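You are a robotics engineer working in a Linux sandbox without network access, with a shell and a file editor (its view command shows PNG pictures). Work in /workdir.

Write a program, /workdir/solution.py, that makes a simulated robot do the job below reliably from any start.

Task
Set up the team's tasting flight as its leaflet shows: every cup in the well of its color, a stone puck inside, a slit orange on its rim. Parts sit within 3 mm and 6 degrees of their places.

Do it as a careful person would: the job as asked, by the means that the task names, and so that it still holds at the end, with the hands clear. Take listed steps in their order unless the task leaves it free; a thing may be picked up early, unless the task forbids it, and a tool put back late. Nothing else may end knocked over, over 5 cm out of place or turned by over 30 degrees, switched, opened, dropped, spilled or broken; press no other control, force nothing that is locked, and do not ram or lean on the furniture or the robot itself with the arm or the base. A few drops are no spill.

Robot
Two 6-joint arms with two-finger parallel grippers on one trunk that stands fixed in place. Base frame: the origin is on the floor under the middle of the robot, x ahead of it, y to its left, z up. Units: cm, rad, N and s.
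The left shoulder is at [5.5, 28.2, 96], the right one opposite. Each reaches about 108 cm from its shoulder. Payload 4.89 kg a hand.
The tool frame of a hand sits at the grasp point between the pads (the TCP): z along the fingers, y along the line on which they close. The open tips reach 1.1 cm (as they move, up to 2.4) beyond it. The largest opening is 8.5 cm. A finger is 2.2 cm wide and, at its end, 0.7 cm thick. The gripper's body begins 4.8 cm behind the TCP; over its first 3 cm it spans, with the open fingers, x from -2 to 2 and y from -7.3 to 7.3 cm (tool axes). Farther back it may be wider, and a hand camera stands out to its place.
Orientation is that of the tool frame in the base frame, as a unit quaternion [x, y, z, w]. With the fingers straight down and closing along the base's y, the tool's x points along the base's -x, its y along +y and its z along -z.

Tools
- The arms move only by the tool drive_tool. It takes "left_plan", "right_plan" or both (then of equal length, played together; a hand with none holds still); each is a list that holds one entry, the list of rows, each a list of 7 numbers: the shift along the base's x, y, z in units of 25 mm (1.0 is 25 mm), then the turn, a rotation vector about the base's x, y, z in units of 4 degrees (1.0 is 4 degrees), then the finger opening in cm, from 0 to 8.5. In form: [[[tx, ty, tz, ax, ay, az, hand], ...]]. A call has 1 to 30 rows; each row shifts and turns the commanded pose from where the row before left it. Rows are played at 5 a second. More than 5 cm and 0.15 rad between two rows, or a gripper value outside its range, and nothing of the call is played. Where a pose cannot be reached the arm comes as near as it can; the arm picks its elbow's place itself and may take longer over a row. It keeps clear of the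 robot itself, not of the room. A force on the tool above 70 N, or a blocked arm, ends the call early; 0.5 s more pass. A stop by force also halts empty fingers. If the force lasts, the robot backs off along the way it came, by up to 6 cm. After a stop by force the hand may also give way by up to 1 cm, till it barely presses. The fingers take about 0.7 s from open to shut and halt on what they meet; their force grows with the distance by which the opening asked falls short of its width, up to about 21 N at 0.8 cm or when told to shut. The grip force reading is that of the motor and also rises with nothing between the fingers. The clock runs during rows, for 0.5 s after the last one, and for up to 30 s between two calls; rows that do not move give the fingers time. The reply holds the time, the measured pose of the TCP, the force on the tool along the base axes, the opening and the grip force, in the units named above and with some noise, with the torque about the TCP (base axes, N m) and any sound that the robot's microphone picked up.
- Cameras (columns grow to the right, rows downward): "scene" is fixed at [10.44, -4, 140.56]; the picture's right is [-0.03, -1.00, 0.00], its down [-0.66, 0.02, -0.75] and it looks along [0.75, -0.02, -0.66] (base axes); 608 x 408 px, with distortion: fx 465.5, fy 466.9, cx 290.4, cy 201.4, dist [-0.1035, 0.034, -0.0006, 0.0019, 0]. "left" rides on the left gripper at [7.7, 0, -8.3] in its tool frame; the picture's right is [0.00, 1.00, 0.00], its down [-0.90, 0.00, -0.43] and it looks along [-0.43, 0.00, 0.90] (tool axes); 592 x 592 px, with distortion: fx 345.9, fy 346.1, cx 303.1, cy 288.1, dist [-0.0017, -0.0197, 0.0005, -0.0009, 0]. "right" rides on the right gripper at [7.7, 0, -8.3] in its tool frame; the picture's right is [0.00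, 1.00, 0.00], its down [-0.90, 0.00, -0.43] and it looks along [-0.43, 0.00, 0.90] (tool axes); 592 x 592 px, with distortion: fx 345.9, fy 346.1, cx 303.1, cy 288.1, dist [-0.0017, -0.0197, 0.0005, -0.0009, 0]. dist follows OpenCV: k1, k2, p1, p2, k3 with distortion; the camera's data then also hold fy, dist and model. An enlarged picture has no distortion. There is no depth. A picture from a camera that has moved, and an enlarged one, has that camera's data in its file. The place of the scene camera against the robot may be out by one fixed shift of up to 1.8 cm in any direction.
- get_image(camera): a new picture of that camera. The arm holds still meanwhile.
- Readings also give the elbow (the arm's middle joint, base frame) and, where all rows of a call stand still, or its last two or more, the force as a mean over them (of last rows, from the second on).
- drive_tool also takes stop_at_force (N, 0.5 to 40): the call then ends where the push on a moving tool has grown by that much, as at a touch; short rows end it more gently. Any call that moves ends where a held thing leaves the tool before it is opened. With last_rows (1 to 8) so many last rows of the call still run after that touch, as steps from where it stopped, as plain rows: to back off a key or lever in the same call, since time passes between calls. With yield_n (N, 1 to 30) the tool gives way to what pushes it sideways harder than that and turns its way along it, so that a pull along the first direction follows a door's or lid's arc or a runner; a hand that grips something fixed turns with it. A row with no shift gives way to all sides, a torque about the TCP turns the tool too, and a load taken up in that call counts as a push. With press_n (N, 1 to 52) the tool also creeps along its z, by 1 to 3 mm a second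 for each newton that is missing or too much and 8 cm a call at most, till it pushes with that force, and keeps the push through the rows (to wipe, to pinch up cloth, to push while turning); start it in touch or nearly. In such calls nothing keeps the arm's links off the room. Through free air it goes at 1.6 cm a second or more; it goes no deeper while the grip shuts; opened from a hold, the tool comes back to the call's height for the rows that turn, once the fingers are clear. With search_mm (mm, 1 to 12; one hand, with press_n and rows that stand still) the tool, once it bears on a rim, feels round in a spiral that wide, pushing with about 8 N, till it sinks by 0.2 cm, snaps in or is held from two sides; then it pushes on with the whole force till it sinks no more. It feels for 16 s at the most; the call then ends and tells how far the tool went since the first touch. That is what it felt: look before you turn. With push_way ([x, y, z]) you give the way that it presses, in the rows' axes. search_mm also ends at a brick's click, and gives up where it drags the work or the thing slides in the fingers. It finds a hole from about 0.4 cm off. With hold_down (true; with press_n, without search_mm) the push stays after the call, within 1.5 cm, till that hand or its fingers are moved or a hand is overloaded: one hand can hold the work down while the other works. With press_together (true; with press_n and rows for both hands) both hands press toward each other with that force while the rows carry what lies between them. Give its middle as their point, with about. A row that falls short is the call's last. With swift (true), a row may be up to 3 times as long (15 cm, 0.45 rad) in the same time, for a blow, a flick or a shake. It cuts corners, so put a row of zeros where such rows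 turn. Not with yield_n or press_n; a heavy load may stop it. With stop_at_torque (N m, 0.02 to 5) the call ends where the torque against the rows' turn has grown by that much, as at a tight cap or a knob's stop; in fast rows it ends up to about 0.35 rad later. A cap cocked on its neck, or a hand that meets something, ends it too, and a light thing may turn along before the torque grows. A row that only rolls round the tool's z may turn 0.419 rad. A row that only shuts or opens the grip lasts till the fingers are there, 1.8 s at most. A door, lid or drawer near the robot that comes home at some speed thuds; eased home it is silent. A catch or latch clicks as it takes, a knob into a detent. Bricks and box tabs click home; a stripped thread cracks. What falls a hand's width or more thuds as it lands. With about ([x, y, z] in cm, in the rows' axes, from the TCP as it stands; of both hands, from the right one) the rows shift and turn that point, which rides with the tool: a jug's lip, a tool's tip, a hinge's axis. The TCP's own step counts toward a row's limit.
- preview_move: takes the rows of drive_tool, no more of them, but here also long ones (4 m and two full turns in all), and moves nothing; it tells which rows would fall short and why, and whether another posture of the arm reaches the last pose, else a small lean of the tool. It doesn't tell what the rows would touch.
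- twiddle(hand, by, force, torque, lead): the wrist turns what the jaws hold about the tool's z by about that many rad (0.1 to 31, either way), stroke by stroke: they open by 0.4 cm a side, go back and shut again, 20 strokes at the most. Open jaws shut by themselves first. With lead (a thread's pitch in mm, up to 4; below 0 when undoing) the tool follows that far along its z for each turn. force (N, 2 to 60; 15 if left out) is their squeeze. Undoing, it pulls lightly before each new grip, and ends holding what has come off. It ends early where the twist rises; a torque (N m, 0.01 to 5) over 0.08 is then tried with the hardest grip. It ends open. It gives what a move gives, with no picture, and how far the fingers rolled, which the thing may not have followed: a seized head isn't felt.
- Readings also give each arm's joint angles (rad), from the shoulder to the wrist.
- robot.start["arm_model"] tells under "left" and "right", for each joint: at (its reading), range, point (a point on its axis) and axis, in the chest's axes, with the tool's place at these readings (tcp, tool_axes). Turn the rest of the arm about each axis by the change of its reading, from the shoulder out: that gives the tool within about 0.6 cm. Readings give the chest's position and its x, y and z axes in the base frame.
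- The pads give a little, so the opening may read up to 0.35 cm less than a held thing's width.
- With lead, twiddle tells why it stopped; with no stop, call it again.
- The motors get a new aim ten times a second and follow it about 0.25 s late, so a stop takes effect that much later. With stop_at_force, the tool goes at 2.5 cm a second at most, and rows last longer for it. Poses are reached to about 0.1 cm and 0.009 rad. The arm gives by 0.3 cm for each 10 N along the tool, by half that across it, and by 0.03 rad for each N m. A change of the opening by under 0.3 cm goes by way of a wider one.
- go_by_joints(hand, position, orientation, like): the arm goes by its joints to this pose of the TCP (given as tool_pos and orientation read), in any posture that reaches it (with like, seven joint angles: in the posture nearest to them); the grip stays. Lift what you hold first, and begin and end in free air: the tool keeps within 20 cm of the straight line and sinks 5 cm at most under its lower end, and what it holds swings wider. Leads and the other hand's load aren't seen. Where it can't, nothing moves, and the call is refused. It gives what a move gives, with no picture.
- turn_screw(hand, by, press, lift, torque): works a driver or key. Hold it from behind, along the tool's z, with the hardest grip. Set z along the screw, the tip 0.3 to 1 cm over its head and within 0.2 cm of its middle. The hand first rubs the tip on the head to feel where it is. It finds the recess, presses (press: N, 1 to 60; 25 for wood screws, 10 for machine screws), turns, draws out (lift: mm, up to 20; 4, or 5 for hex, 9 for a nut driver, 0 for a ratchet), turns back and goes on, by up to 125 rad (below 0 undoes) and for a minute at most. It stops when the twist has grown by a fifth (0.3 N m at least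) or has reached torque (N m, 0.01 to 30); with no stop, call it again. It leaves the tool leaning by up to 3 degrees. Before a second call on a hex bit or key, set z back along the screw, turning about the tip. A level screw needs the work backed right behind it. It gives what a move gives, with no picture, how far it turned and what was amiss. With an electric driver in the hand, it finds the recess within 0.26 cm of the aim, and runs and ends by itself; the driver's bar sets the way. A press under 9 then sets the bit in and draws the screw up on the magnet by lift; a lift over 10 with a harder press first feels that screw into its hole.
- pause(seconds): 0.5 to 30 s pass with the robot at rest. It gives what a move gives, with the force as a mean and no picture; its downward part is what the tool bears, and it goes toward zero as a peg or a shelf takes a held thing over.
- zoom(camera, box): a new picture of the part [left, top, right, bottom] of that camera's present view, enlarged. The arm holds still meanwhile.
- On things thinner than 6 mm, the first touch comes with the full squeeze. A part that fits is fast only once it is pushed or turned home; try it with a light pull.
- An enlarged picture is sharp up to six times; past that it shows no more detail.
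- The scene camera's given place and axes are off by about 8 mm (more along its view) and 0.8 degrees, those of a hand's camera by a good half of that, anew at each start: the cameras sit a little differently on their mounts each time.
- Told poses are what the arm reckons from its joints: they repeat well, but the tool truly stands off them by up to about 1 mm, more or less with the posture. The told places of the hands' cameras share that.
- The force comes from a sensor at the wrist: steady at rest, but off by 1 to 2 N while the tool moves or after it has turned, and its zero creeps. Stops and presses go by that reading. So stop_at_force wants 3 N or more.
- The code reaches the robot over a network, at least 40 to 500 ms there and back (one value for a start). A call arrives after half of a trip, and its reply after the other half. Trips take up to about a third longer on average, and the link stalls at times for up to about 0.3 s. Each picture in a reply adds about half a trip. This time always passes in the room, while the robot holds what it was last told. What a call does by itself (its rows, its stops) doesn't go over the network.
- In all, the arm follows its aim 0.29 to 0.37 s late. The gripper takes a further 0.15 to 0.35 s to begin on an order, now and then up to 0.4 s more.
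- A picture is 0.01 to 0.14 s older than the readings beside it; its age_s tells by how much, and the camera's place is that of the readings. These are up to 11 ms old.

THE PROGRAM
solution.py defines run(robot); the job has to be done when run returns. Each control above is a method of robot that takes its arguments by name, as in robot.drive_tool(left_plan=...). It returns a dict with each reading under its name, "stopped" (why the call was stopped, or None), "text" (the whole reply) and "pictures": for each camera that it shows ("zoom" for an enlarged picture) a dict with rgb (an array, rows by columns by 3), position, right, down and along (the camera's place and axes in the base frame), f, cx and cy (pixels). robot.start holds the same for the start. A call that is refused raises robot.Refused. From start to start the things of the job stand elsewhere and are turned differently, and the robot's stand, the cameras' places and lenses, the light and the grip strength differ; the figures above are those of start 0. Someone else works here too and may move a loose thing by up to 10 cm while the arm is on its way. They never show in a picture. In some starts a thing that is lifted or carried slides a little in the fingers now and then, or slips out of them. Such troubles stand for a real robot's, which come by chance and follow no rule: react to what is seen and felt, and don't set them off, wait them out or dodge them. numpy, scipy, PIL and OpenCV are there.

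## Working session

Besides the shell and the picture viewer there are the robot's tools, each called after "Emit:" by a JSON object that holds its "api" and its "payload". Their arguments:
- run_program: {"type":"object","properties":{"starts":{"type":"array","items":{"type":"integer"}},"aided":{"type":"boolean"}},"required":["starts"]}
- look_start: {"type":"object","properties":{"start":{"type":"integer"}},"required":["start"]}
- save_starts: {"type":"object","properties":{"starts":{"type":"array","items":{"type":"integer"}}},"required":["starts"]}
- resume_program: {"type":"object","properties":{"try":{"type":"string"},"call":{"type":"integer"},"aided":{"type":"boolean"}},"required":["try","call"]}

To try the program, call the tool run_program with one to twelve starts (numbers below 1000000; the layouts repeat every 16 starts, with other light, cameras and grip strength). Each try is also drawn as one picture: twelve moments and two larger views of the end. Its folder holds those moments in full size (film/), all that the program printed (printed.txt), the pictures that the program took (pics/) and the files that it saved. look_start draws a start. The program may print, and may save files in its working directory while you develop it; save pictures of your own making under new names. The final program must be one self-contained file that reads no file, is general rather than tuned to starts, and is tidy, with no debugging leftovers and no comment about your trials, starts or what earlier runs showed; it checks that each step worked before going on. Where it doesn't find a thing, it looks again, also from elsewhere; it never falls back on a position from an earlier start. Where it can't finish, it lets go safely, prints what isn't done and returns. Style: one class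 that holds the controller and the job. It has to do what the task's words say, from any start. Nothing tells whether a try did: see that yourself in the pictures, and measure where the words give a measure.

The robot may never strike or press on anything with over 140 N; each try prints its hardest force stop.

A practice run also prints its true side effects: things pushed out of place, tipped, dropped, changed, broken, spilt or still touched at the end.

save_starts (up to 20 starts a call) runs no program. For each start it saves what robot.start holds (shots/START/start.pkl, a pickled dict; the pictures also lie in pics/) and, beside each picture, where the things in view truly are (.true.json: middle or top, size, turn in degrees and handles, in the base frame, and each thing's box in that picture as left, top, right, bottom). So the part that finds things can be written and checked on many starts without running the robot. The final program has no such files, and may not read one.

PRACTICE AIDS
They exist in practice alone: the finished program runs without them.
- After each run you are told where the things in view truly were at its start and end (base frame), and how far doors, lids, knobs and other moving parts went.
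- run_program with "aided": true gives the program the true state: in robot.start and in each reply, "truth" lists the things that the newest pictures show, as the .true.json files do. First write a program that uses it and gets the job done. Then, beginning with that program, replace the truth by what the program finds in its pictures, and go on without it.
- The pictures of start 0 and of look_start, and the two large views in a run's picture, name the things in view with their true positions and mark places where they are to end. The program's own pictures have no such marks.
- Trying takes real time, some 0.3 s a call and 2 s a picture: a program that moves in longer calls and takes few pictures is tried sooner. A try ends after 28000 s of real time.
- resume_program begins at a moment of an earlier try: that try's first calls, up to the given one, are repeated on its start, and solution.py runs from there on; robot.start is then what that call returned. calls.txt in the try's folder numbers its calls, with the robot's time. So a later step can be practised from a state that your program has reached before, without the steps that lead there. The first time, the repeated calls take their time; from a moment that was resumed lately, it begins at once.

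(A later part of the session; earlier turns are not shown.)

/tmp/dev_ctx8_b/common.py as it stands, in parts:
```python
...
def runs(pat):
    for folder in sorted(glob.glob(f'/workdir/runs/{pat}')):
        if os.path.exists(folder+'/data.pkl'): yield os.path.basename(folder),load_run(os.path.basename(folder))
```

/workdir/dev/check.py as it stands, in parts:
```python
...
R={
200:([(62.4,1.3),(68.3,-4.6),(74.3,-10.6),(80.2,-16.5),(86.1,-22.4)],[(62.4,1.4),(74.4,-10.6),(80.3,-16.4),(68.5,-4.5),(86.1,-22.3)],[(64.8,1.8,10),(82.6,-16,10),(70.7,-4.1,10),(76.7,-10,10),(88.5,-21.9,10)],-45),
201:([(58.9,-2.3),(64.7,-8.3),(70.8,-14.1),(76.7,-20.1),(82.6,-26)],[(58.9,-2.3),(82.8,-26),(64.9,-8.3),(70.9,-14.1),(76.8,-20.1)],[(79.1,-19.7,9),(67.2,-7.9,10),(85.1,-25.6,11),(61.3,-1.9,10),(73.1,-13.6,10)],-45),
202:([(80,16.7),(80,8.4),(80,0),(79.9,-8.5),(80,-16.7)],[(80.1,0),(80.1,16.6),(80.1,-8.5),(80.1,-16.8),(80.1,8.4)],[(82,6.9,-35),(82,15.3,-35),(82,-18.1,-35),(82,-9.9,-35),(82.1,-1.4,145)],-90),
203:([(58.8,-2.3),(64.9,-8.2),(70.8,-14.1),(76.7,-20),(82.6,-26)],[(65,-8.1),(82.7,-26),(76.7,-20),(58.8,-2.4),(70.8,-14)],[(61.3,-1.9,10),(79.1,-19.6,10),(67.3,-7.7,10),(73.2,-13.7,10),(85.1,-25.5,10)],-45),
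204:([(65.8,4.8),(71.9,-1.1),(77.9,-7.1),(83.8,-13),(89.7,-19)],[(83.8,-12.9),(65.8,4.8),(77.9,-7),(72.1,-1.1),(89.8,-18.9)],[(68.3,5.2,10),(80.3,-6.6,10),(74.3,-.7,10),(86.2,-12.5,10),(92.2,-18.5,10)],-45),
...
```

```bash
cd /workdir && cat >> dev/check.py <<'E'
D=[];O=[];W=[]
for s,(c,p,o,yaw) in R.items():
    c,p,o=map(np.array,(c,p,o)); u=lambda a:np.array([np.cos(np.radians(a)),np.sin(np.radians(a))])
    wells=c.mean(0)+np.outer(np.arange(5)-2,u(yaw))*8.4
    j=np.linalg.norm(c[:,None]-p,axis=2).argmin(1); D+=list(p[j]-c); W+=list(p[j]-wells)
    print(s,(p[j]-c).round(2).tolist())
    j=np.linalg.norm(c[:,None]-o[:,:2],axis=2).argmin(1); O+=list(o[j,:2]-c-2.475*u(yaw+55))
for n,A in (('puck-cup',D),('puck-well',W),('orange',O)): print(n,np.mean(A,0).round(3),np.std(A,0).round(3))
E
python3 dev/check.py | tail -13; cat dev/common.py; cat dev/x_dev.py; grep -n "puck lies" runs/030_start138/trace.txt | head -30
```

```text
200 [[0.0, 0.1], [0.2, 0.1], [0.1, 0.0], [0.1, 0.1], [0.0, 0.1]]
201 [[0.0, 0.0], [0.2, 0.0], [0.1, 0.0], [0.1, 0.0], [0.2, 0.0]]
202 [[0.1, -0.1], [0.1, 0.0], [0.1, 0.0], [0.2, 0.0], [0.1, -0.1]]
203 [[0.0, -0.1], [0.1, 0.1], [0.0, 0.1], [0.0, 0.0], [0.1, 0.0]]
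204 [[0.0, 0.0], [0.2, 0.0], [0.0, 0.1], [0.0, 0.1], [0.1, 0.1]]
205 [[0.1, 0.0], [0.0, 0.0], [0.0, 0.1], [0.2, 0.0], [0.0, 0.1]]
206 [[0.1, 0.0], [0.1, 0.1], [0.1, 0.1], [0.1, 0.0], [0.0, 0.1]]
207 [[0.0, 0.0], [0.1, 0.1], [0.1, 0.1], [0.1, 0.1], [0.0, 0.1]]
208 [[0.1, 0.1], [0.2, 0.1], [0.1, 0.0], [0.0, 0.0], [0.1, 0.1]]
209 [[0.0, 0.1], [0.1, 0.1], [0.1, -0.1], [0.1, 0.0], [-0.1, 0.0]]
puck-cup [0.076 0.038] [0.071 0.063]
puck-well [0.076 0.038] [0.079 0.077]
orange [-0.003  0.029] [0.06  0.063]
import sys,pickle,glob,numpy as np,cv2,os
sys.path.insert(0,'/workdir/dev')
src=''.join(open(f).read() for f in sorted(glob.glob('/workdir/dev/p[0-9]_*.py')))
exec(compile(src,'flight','exec'))
np.set_printoptions(precision=2,suppress=True,linewidth=200)
class FakeRobot:
    class Refused(Exception): pass
    def __init__(s,start): s.start=start
def surveys(only=None):
    for p in sorted(glob.glob('/workdir/runs/008_start*/survey.pkl')):
        n=int(p.split('start')[-1].split('/')[0])
        if only and n not in only: continue
        yield n,pickle.load(open(p,'rb'))
def montage(ims,cols,path,scale=1):
    h=max(i.shape[0] for i in ims); w=max(i.shape[1] for i in ims); out=np.zeros((-(-len(ims)//cols)*h,cols*w,3),np.uint8)
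    for k,i in enumerate(ims):
        if i.ndim==2: i=np.repeat(i[...,None],3,2)
        out[k//cols*h:k//cols*h+i.shape[0],k%cols*w:k%cols*w+i.shape[1]]=i
    if scale!=1: out=cv2.resize(out,None,fx=scale,fy=scale,interpolation=cv2.INTER_AREA if scale<1 else cv2.INTER_CUBIC)
    cv2.imwrite(path,out[...,::-1])
def reload_view(f,v):
    if v.camera!='scene': f.state.update(v.state)
    pic=dict(rgb=v.rgb,position=v.told_position,right=v.told_axes[:,0],down=v.told_axes[:,1],along=v.told_axes[:,2],f=v.focal[0],fy=v.focal[1],cx=v.centre[0],cy=v.centre[1],dist=v.dist)
    w=f.view(v.camera,pic); w.state=getattr(v,'state',None); return w
def truth_of(d):
    T={}
    for t in d['truth']:
        for a in t or []: T[(a['name'],tuple(np.round(a['centre'],0)))]=a
    return list(T.values())
def draw(im,view,outline,pose,col=(0,255,255),k=1):
    pose=np.array(pose,float); L=outline((view.position-pose[:3])@upright(pose))
    for u in project(view,pose[:3]+L[:,:3]@upright(pose).T):
        if np.isfinite(u).all(): cv2.circle(im,tuple(np.round((u+.5)*k-.5).astype(int)),0 if k<3 else 1,col,-1)
def load_run(name):
    folder=f'/workdir/runs/{name}' if os.path.isdir(f'/workdir/runs/{name}') else sorted(glob.glob(f'/workdir/runs/{name}*'))[0]; D=pickle.load(open(folder+'/data.pkl','rb')); D['folder']=folder
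    f=TastingFlight(FakeRobot(D['start'])); f.mount=D['mount']; f.board=D['board']; D['f']=f
    D['reply']={c:r for c,_,r in D['calls']}
    return D
def get_view(D,i):
    v=D['views'][i]; f=D['f']; f.state.update(v['state'])
    files=sorted(glob.glob(D['folder']+'/pics/*.png'),key=lambda x:int(os.path.basename(x).split('_')[0])); files=[x for x in files if not os.path.basename(x).startswith('000_')]
    rgb=cv2.imread(files[sorted(D['views']).index(i)])[...,::-1]
    return f.view(v['camera'],dict(v['picture'],rgb=rgb))
def crop(view,point,size,out=300,outlines=()):
    u=project(view,np.array(point[:3],float)); s=view.focal[0]/np.linalg.norm(view.position-point[:3])*size; k=out/s
    M=np.array([[k,0,out/2-k*u[0]],[0,k,out/2-k*u[1]]]); im=cv2.warpAffine(view.rgb,M,(out,out),flags=cv2.INTER_CUBIC)
    for o,pose,*col in outlines:
        pose=np.array(pose,float); L=o((view.position-pose[:3])@upright(pose))
        for p in project(view,pose[:3]+L[:,:3]@upright(pose).T):
            if np.isfinite(p).all(): cv2.circle(im,tuple(np.round(M@[*p,1]).astype(int)),0,col[0] if col else (0,255,255),-1)
    return im

def runs(pat):
    for folder in sorted(glob.glob(f'/workdir/runs/{pat}')):
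        if os.path.exists(folder+'/data.pkl'): yield os.path.basename(folder),load_run(os.path.basename(folder))


# ---- development tail: tracing
import pickle, sys, time, traceback
np.set_printoptions(precision=2, suppress=True, linewidth=220)
TRACE, DATA = [], dict(views={}, fits=[], truth={}, calls=[])
_fit = fit_outline
ZOOM = False


def fit_outline(views, outline, pose, spans):
    result = _fit(views, outline, pose, spans)
    caller = sys._getframe(1).f_code.co_name
    if caller not in ("calibrate", "confirm", "<genexpr>"):
        name = getattr(outline, "__name__", "?")
        DATA["fits"].append(([v.index for v in views], name, np.array(pose, float), spans, result))
        d = result[0] - pose
        d[:3] = d[:3] @ turn(2, pose[3])
        TRACE.append(f"  fit {views[0].index} {name[:-8]} {result[0]} d{d} {result[1]:.2f}/{result[2]:.2f}")
    return result


class Traced(TastingFlight):
    count = 0
    last = None

    def call(self, control, **arguments):
        reply = super().call(control, **arguments)
        self.count += 1
        hands = [h for h in HANDS if h + "_plan" in arguments]
        DATA["calls"].append((self.count, control, {k: v for k, v in reply.items() if k not in ("pictures", "truth")}))
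        if reply.get("stopped"):
            TRACE.append(f"  call {self.count} STOP {reply['stopped'].split(': ')[-1][:60]} " + " ".join(
                f"{self.pose(h)} F{np.array(reply[h + '_force'])} gap {reply[h + '_finger_gap']}" for h in hands))
        if control == "get_image" and reply.get("truth"):
            DATA["truth"][self.count] = reply["truth"]
        return reply

    def view(self, camera, picture):
        view = super().view(camera, picture)
        view.index = self.count
        DATA["views"][self.count] = dict(
            camera=camera, state={k: v for k, v in self.state.items() if k.split("_")[0] in HANDS},
            picture={k: v for k, v in picture.items() if k != "rgb"})
        return view

    def log(self, *a):
        if a[0] not in ("leaflet",):
            TRACE.append("  " + " ".join(f"{x:.2f}" if isinstance(x, float) else str(x) for x in a))

    def take(self, plan):
        part = plan.part
        TRACE.append(f"take {part.kind} call {self.count} t{self.state['time_s']:.0f} {plan.hand} lean {-plan.grip[4]:.0f} "
                     f"cost {plan.cost:.1f} {plan.start} -> {plan.goal}")
        DATA.setdefault("snap", {})[self.count] = self.snapshot()
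        return super().take(plan)

    def snapshot(self):
        return pickle.dumps({k: getattr(self, k) for k in ("mount", "board", "rack", "leaflet", "parts")})

    def zoom_leaflet(self):
        for hand in HANDS:
            self.park(hand)
        scene = self.look("scene")
        axes = turn(2, self.board[2] + self.leaflet[2]) @ turn(0, -LEAFLET_LEAN)
        corners = self.on_board(*self.leaflet[:2]) + np.array([[x, 0, z] for x in (5, 22) for z in (1, 11)]) @ axes.T
        px = project(scene, corners)
        box = [int(v) for v in (*np.maximum(px.min(0), 0), *np.minimum(px.max(0), [607, 407]))]
        try:
            zoom = self.call("zoom", camera="scene", box=box)["pictures"]["zoom"]
            DATA["views"][self.count] = dict(camera="zoom", picture={k: v for k, v in zoom.items() if k != "rgb"})
            DATA["leaflet_zoom"] = (zoom, corners)
        except Exception as e:
            TRACE.append(f"zoom failed {e}")

    def set_fingers(self, hand, opening):
        super().set_fingers(hand, opening)
        TRACE.append(f"  fingers {opening:.1f}: gap {self.state[hand + '_finger_gap']} grip {self.state[hand + '_grasp_force']} "
                     f"F{np.array(self.state[hand + '_force'])}")

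    def survey(self):
        first = self.board is None
        DATA.setdefault("snap", {})[self.count] = self.snapshot()
        TRACE.append(f"survey call {self.count} t{self.state['time_s']:.0f}")
        super().survey()
        if first and ZOOM:
            self.zoom_leaflet()
        TRACE.append(f"survey done call {self.count} board {self.board} " + " ".join(p.kind[0] + str("" if p.well is None else p.well) for p in self.parts))


def run(robot):
    flight = Traced(robot)
    try:
        flight.work()
    except Exception:
        print(traceback.format_exc()[-400:]); TRACE.append(traceback.format_exc())
    print("calls", flight.count, "time", flight.state["time_s"])
    open("trace.txt", "w").write("\n".join(TRACE) + "\n")
    DATA.update(mount=flight.mount, board=flight.board, start=robot.start)
    pickle.dump(DATA, open("data.pkl", "wb"))
91:  puck lies flat [ 0.07 -0.03  0.  ]
101:  puck lies flat [-0.04 -0.48  0.  ]
106:  puck lies flat [-0.07 -0.    0.  ]
116:  puck lies flat [ 0.11 -0.03  0.  ]
121:  puck lies flat [-0.03 -0.04  0.  ]
131:  puck lies flat [0.01 0.   0.  ]
141:  puck lies flat [ 0.01 -0.16  0.  ]
146:  puck lies flat [-0.  -0.1  0. ]
203:  puck lies flat [ 0.05 -0.    1.4   0.    0.  ]
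208:  puck lies flat [0.05 0.01 1.4  0.   0.  ]
213:  puck lies flat [0.03 0.06 1.4  0.   0.  ]
218:  puck lies flat [-0.04 -0.02  1.4   0.    0.  ]
223:  puck lies flat [-0.12  0.02  1.4   0.    0.  ]
```

```bash
cd /workdir && sed -n 712,862p solution.py
```

```text
                1j * (np.angle(ends[0]) + share * np.angle(ends[1] / ends[0])))
            poses[:, :2] = base + np.hstack([flat.real, flat.imag])
        return poses

    def route(self, hand, goal, tool_balls, obstacles, step):
        """The lowest clear way to the goal, or None."""
        start, goal = self.pose(hand), self.unwound(hand, goal)[0]
        wanted = min(1.2, self.clearance(hand, np.array([start, goal]), tool_balls, obstacles).min() - 0.1)
        base = self.links[hand].base
        lowest = min(start[2], goal[2])
        for height, inward, swing in itertools.chain(
                itertools.product(lowest + np.array([0, 2, 4, 6, 9, 13, 18]), [0], (False, True)),
                itertools.product(lowest + np.array([4, 9, 18, 28]), (6, 15, 30), (False, True))):
            corners = [start]
            for end in (start, goal):
                corner = end.copy()
                corner[2] = max(end[2], height)
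                out = end[:2] - base[:2]
                corner[:2] -= out / np.linalg.norm(out) * np.clip(np.linalg.norm(out) - 55, 0, inward)
                corners.append(corner)
            corners.append(goal)
            legs = [(a, b, swing and k == 1) for k, (a, b) in enumerate(zip(corners, corners[1:]))
                    if k == 1 or np.abs(a - b).max() > 0.01]
            probes = np.vstack([self.leg(hand, a, b, 1.2, curved) for a, b, curved in legs])
            room = self.clearance(hand, probes, tool_balls, obstacles).min()
            if np.isfinite(room) and room >= wanted:
                return np.vstack([self.leg(hand, a, b, step, curved) for a, b, curved in legs])
        return None

    def travel(self, hand, goal):
        """Bring the hand and its load to the goal, above everything on the table."""
        load = self.load[hand]
        balls = hand_balls(width_of(load.part.kind) if load else self.opening[hand])
        if load:
            balls = np.vstack([balls, held_balls(load.part.kind, load.grip)])
        poses = self.route(hand, goal, balls, self.obstacles(), 3.5 if load else 4.5)
        if poses is None:
            raise Trouble(f"no clear way for the {hand} hand")
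        stopped = self.play(hand, poses, rest=1)
        if stopped or np.linalg.norm(self.pose(hand)[:3] - poses[-1, :3]) > 1:
            raise Trouble(f"the {hand} hand did not arrive ({stopped})")

    def glide(self, hand, corners, **options):
        """Go on straight lines through corners (pose, step per row). Returns why it stopped early, or None."""
        start, legs = self.pose(hand), []
        for pose, step in corners:
            pose = self.unwound(hand, pose)[0]
            legs.append(self.leg(hand, start, pose, step))
            start = pose
        return self.play(hand, np.vstack(legs), rest=1, **options)

    def lower(self, hand, goal, slow=0.0, beyond=0.0, force=4.0):
        """Come down on the goal and up to `beyond` past it till a touch, gently from `slow` cm above it.

        Returns how far above the goal the hand ended.
        """
        for _ in range(2):
            height = self.pose(hand)[2] - goal[2]
            stages = [(STRAIGHT, 0.5), (slow, 0.5), (-beyond, 0.1)]
            corners = [(goal + UP * height, 0.1)] * bool(height <= STRAIGHT)
            corners += [(goal + UP * level, step) for level, step in stages if level < height]
            if not self.glide(hand, corners, stop_at_force=force) or self.pose(hand)[2] - goal[2] < STRAIGHT:
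                break
        return self.pose(hand)[2] - goal[2]

    def lift(self, hand, goal):
        """Go straight up, and then on to the goal."""
        start = self.pose(hand)
        corner = start + UP * np.clip(goal[2] - start[2], 0, STRAIGHT)
        return self.glide(hand, [(corner, 0.8), (goal, 1.8)])

    def park(self, hand):
        base = self.links[hand].base
        side = np.sign(base[1])
        goal = np.array([base[0] + 40, base[1] + 6 * side, TABLE + 38, 25 * side, 0])
        if np.linalg.norm(self.pose(hand)[:3] - goal[:3]) > 2:
            self.travel(hand, goal)

    # ------------------------------------------------------------------ the room

    def on_board(self, x, y=0.0, z=0.0):
        """Base-frame points from coordinates in the board's frame, z above the table."""
        local = np.stack(np.broadcast_arrays(x, y, z), -1)
        return local @ turn(2, self.board[2]).T + [self.board[0], self.board[1], TABLE]

    def fixtures(self):
        """The obstacles that are no work: table, robot's stand and leaflet."""
        shapes = [prism([0, 0, TABLE - 50], [500, 500, 50]), prism([6, 0, 75], [14, 60, 5]),
                  prism([0, 0, 110], [0, 0, 50], rounding=5)]
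        if self.board is None:
            return shapes + [prism([100, 0, TABLE], [80, 200, 22])]
        x, y, skew, half = (0, 19, 0, 32) if self.leaflet is None else (*self.leaflet, 21.5)
        axes = turn(2, self.board[2] + skew) @ turn(0, -LEAFLET_LEAN)
        return shapes + [prism(self.on_board(x, y) + axes @ [0, 5, 14.5], [half, 5, 15], axes=axes)]

    def ceiling(self):
        """The height over which nothing of the kit stands, wherever it is."""
        tops = [part.pose[2] + KINDS[part.kind].shape[3] for part in self.parts]
        return max([TABLE + WELL_FLOOR + CUP_HEIGHT] + tops)

    def obstacles(self):
        """What a traveling hand keeps clear of."""
        return self.fixtures() + [prism([100, 0, self.ceiling() - 50], [80, 200, 50])]

    # ------------------------------------------------------------------ seeing

    def view(self, camera, picture):
        """A picture with its camera's corrected data and a mask of the pixels that show the room."""
        axes = np.column_stack([picture["right"], picture["down"], picture["along"]])
        view = SimpleNamespace(
            camera=camera, rgb=np.ascontiguousarray(picture["rgb"]), fields={},
            told_position=np.array(picture["position"]), told_axes=axes,
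            focal=np.array([picture["f"], picture.get("fy", picture["f"])]),
            centre=np.array([picture["cx"], picture["cy"]]), dist=picture.get("dist", np.zeros(5)),
            clear=np.ones(picture["rgb"].shape[:2], np.float32))
        if camera in HANDS:
            view.told_position = self.state[camera + "_tool_pos"] + axes @ self.links[camera].lever
        self.remount(view, self.mount.get(camera, np.zeros(6)))
        if camera in HANDS:
            self.hide_hand(view)
        return view

    def hide_hand(self, view):
        """Mark the pixels that the hand's own fingers and body cover."""
        pose, opening = self.pose(view.camera), self.state[view.camera + "_finger_gap"]
        tip, half = tip_reach(opening), opening / 2
        margin = 0.1 if view.camera in self.mount else 0.6
        parts = [((-1.1, 1.1), (half, half + 0.8), (tip - 3.8, tip)),
                 ((-0.8, 0.8), (half + 0.5, half + 1.5), (tip - 5, tip - 1.5)),
                 ((-1.6, 1.6), (half + 0.4, half + 3.2), (-7, tip - 3.6)),
                 ((-2, 2), (0, 7.3), (-7.5, -4.8)), ((-3.2, 3.2), (0, 2.2), (-7.5, -5.4))]
        for part, side in itertools.product(parts, (-1, 1)):
            corners = np.array(list(itertools.product(*[(low - margin, high + margin) for low, high in part])))
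            hide(view, pose[:3] + corners * [1, side, 1] @ tool_axes(pose).T)

    @staticmethod
    def remount(view, error):
        """Correct the view's place and axes by the camera's mounting error (shift, turn)."""
        view.position = view.told_position + view.told_axes @ error[:3]
        view.axes = view.told_axes @ Rotation.from_rotvec(error[3:], degrees=True).as_matrix()
        return view

    def look(self, camera):
        return self.view(camera, self.call("get_image", camera=camera)["pictures"][camera])

    def viewpoint(self, hand, target, distance, yaw, lean):
        """A clear pose near the one asked from which the hand's camera sees the target."""
        options = np.array(list(itertools.product(
            (0, -20, 20, -40, 40, -70, 70), (0, 10, -10, 20, 30, 45), (0, 6, 12, 20))), float)
        poses = np.zeros((len(options), 5))
        poses[:, 3:] = options[:, :2] + [yaw, lean]
```

```bash
cd /workdir && cat > dev/t90.py <<'E'
from common import *
rows=[]
for name,D in runs('030_*'):
    for ids,o,pose,spans,res in D['fits']:
        if o=='puck_outline' and spans[0]==0.95 and res[1]>0.75 and ids[0] in D['truth']:
            T=D['truth'][ids[0]]
            key=[k for k in T[0] if k in('centre','middle')][0]
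            P=[np.array(t[key]) for t in T if 'puck' in t['name']]; C=[np.array(t[key]) for t in T if 'cup' in t['name']]
            if not P or not C: continue
            p=min(P,key=lambda q:np.linalg.norm(q[:2]-res[0][:2])); c=min(C,key=lambda q:np.linalg.norm(q[:2]-pose[:2]))
            if np.linalg.norm(p[:2]-c[:2])>1.2: continue
            v=D['views'][ids[0]]; cam=np.array(v['picture']['position'])
            a=pose[:2]-cam[:2]; d=np.linalg.norm(a); a/=d; b=np.array([-a[1],a[0]])
            e=(res[0][:2]-pose[:2])-(p[:2]-c[:2])
            rows.append([d,cam[2]-80.5,e@a,e@b,(res[0][:2]-p[:2])@a,(pose[:2]-c[:2])@a,e[0],e[1],p[2],c[2],res[1]])
    print(name,len(rows))
print(T[0])
A=np.array(rows); np.save('/tmp/A.npy',A)
np.set_printoptions(precision=3)
for lo,hi in ((0,2),(2,4),(4,6),(6,30)):
    m=(A[:,0]>=lo)&(A[:,0]<hi)
    if m.any(): print(lo,hi,m.sum(),'\n mean',A[m].mean(0),'\n std ',A[m].std(0))
E
cd dev && python3 t90.py
```

```text
030_start138 11
030_start139 21
030_start140 33
030_start141 44
030_start142 57
030_start143 70
030_start144 81
030_start145 89
030_start146 105
030_start147 118
{'name': 'red tasting cup', 'centre': [69.4, 8.3, 77.7], 'size': [5.2, 5.2, 5.6], 'yaw': 27.0, 'tilt': 0, 'foot_top_z': [74.9, 80.5]}
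0 2 34 
 mean [ 0.197 15.364 -0.019  0.011  0.02   0.039 -0.036 -0.007 77.1   77.7    1.   ] 
 std  [0.07  0.076 0.041 0.054 0.037 0.029 0.045 0.041 0.    0.    0.   ]
2 4 36 
 mean [ 3.191 12.834 -0.025 -0.009  0.027  0.053 -0.029 -0.006 77.1   77.7    0.996] 
 std  [0.512 1.646 0.041 0.049 0.04  0.039 0.035 0.052 0.    0.    0.011]
4 6 1 
 mean [ 4.119 10.74   0.022 -0.046  0.034  0.011  0.005 -0.051 77.1   77.7    0.987] 
 std  [0. 0. 0. 0. 0. 0. 0. 0. 0. 0. 0.]
6 30 47 
 mean [ 7.56  14.166 -0.003 -0.004  0.037  0.04  -0.007 -0.008 77.1   77.7    0.821] 
 std  [0.436 0.836 0.059 0.045 0.047 0.046 0.054 0.05  0.    0.    0.045]
```

```bash
cd /workdir && cat > dev/t91.py <<'E'
import sys,glob,os,re
for s in sys.argv[1:]:
    d=glob.glob(f'/workdir/runs/*_start{s}')[-1]
    files=sorted(glob.glob(d+'/pics/*.png'),key=lambda x:int(os.path.basename(x).split('_')[0]))
    names=[os.path.basename(f) for f in files]
    print(s,len(names),[ (names[i-1],names[i]) for i in range(3,len(names)) if 'scene' in names[i]])
E
python3 dev/t91.py 201 203 206 207 208; cat dev/mont.py
```

```text
201 102 [('000_right.png', '003_scene.png'), ('143_left.png', '147_scene.png'), ('327_right.png', '329_scene.png')]
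203 102 [('000_right.png', '003_scene.png'), ('102_right.png', '105_scene.png'), ('334_right.png', '336_scene.png')]
206 101 [('000_right.png', '003_scene.png'), ('058_right.png', '062_scene.png'), ('338_right.png', '340_scene.png')]
207 103 [('000_right.png', '004_scene.png'), ('104_left.png', '108_scene.png'), ('343_left.png', '345_scene.png')]
208 120 [('000_right.png', '003_scene.png'), ('142_right.png', '145_scene.png'), ('316_right.png', '322_scene.png'), ('393_right.png', '395_scene.png')]
import sys
from PIL import Image
# mont.py out cols size files...
out,cols,size=sys.argv[1],int(sys.argv[2]),int(sys.argv[3]); fs=sys.argv[4:]
ims=[Image.open(f).convert('RGB') for f in fs]
hh=max(int(size*i.size[1]/i.size[0]) for i in ims)
im=Image.new('RGB',(cols*size,-(-len(fs)//cols)*hh))
for i,a in enumerate(ims): im.paste(a.resize((size,int(size*a.size[1]/a.size[0])),Image.LANCZOS),((i%cols)*size,(i//cols)*hh))
im.save(out)
```

```bash
cd /workdir && ls runs/033_start208/pics | grep png | sed -n '86,100p' | tr '\n' ' '; R=runs/033_start; python3 dev/mont.py /tmp/m1.png 4 380 ${R}201/pics/003_scene.png ${R}201/pics/147_scene.png ${R}203/pics/003_scene.png ${R}203/pics/105_scene.png ${R}206/pics/003_scene.png ${R}206/pics/062_scene.png ${R}207/pics/004_scene.png ${R}207/pics/108_scene.png ${R}208/pics/003_scene.png ${R}208/pics/145_scene.png ${R}208/pics/316_right.png ${R}208/pics/322_scene.png; sed -n 280,296p runs/033_start208/calls.txt; cat runs/033_start208/pics/316_right.json | head -c 600
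```

```text
312_right.png 316_right.png 322_scene.png 324_left.png 326_left.png 329_right.png 331_right.png 334_left.png 338_right.png 340_right.png 342_right.png 344_right.png 346_right.png 348_right.png 350_right.png 280 511.4 s drive_tool
281 514.4 s drive_tool
282 514.5 s get_image
283 518.1 s drive_tool
284 518.2 s get_image
285 520.6 s drive_tool
286 520.6 s get_image
287 524.9 s drive_tool
288 528.5 s drive_tool
289 528.6 s get_image
290 530.9 s drive_tool
291 530.9 s get_image
292 534.5 s drive_tool
293 538.2 s drive_tool
294 538.3 s get_image
295 542.2 s drive_tool
296 546.0 s drive_tool
{"position": [82.69, -50.42, 86.88], "right": [-0.7151, 0.6989, 0.0048], "down": [0.632, 0.6436, 0.4318], "along": [0.2987, 0.3119, -0.9019], "f": 345.9, "cx": 303.1, "cy": 288.1, "fy": 346.1, "dist": [-0.0017, -0.0197, 0.0005, -0.0009, 0], "model": "radial", "age_s": 0.033}
```

View /tmp/m1.png

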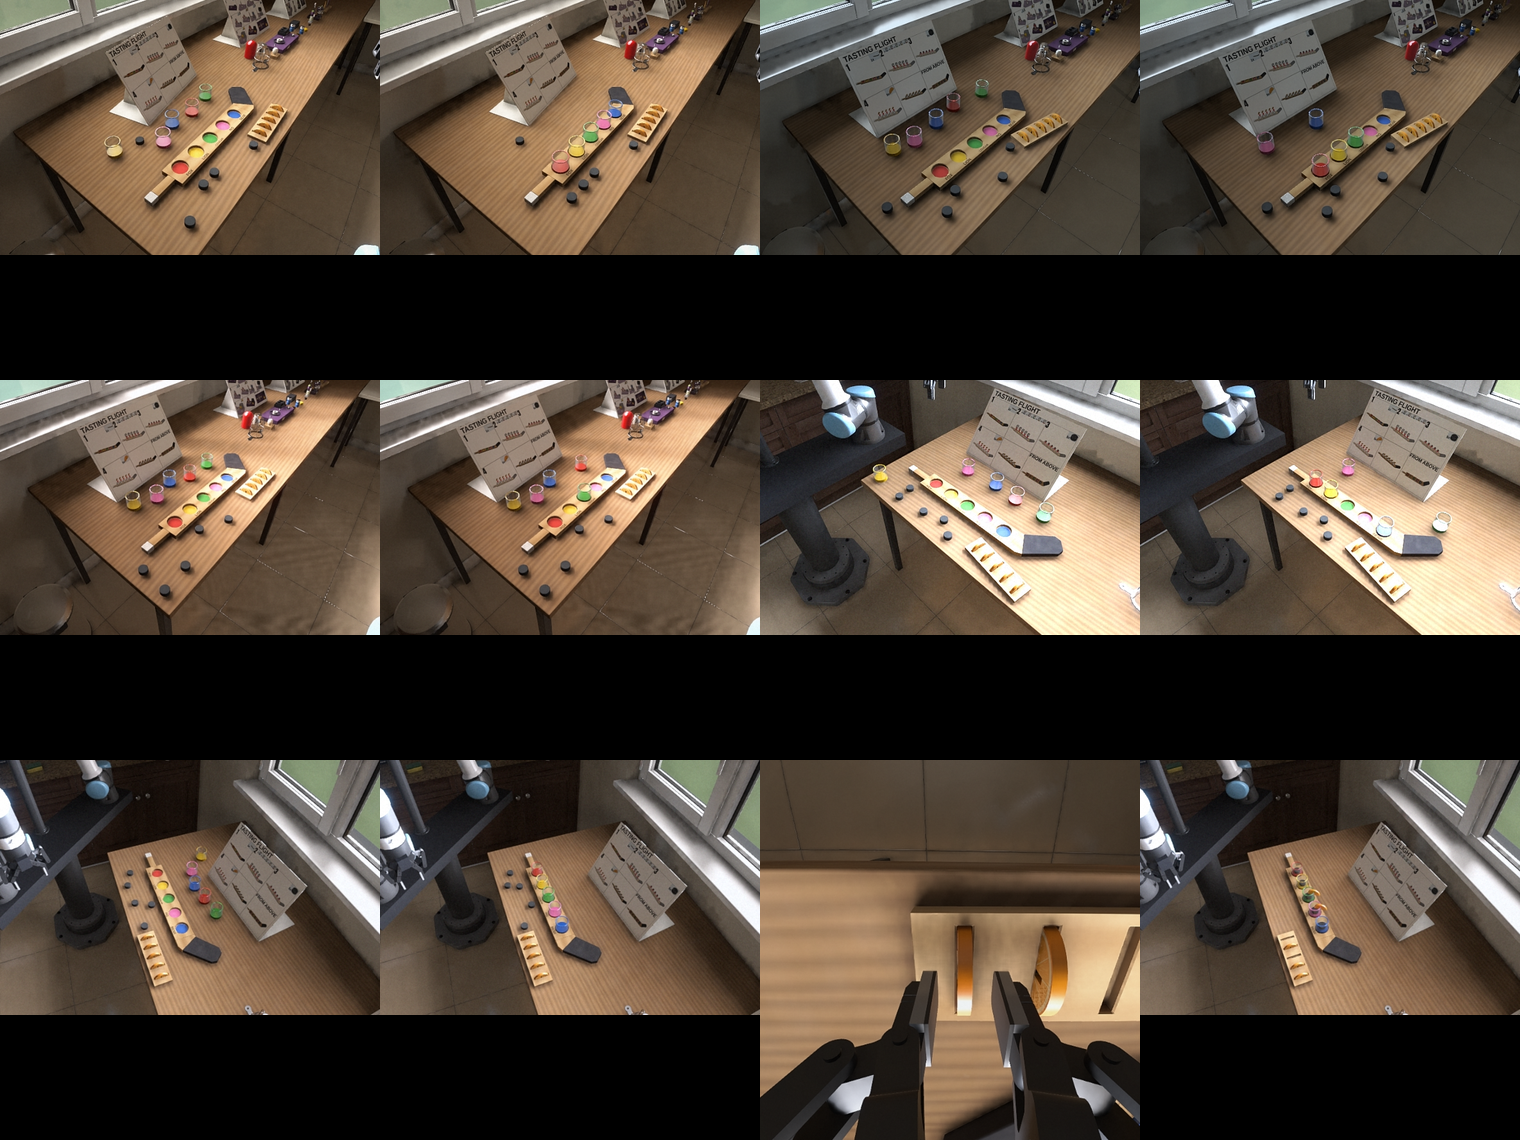

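```bash
cd /workdir && cat dev/final.py; tail -c 200 dev/p2_see.py | cat -A | tail -3; head -3 dev/p3_job.py | cat -A; python3 - <<'E'
p='/workdir/dev/p2_see.py'
s=open(p).read().rstrip('\n')+'\n'
open(p,'w').write(s)
E
python3 dev/final.py; diff solution.py /tmp/solution_final_v1.py; tail -8 solution.py; python3 - <<'E'
import re
s=open('/workdir/solution.py').read()
print([s.count('\n',0,m.start()) for m in re.finditer(r'\n\n\n +\S',s)])
E
```

```text
"""builds the clean solution.py"""
import re,glob,ast
s=''.join(open(f).read() for f in sorted(glob.glob('/workdir/dev/p[0-9]_*.py')))
s=re.sub(r'\n    def log\(self, \*a\):\n        pass\n','',s)
s=re.sub(r'(?m)^ *self\.log\(.*\n','',s)
s=s.rstrip()+'\n\n\ndef run(robot):\n    TastingFlight(robot).work()\n'
ast.parse(s); assert '.log(' not in s
open('/workdir/solution.py','w').write(s); print(len(s.splitlines()),'lines; longest',max(map(len,s.splitlines())))
    def log(self, *a):$
        pass$
$
$
    # ------------------------------------------------------------------ surveying$
$
1708 lines; longest 120
1102a1103
> 
                self.park(hand)
        except (Trouble, self.robot.Refused) as trouble:
            lacks.append(f"the hands are not parked ({trouble})")
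        print("Not done: " + "; ".join(lacks) if lacks else "The tasting flight is set up.")


def run(robot):
    TastingFlight(robot).work()
[]
```

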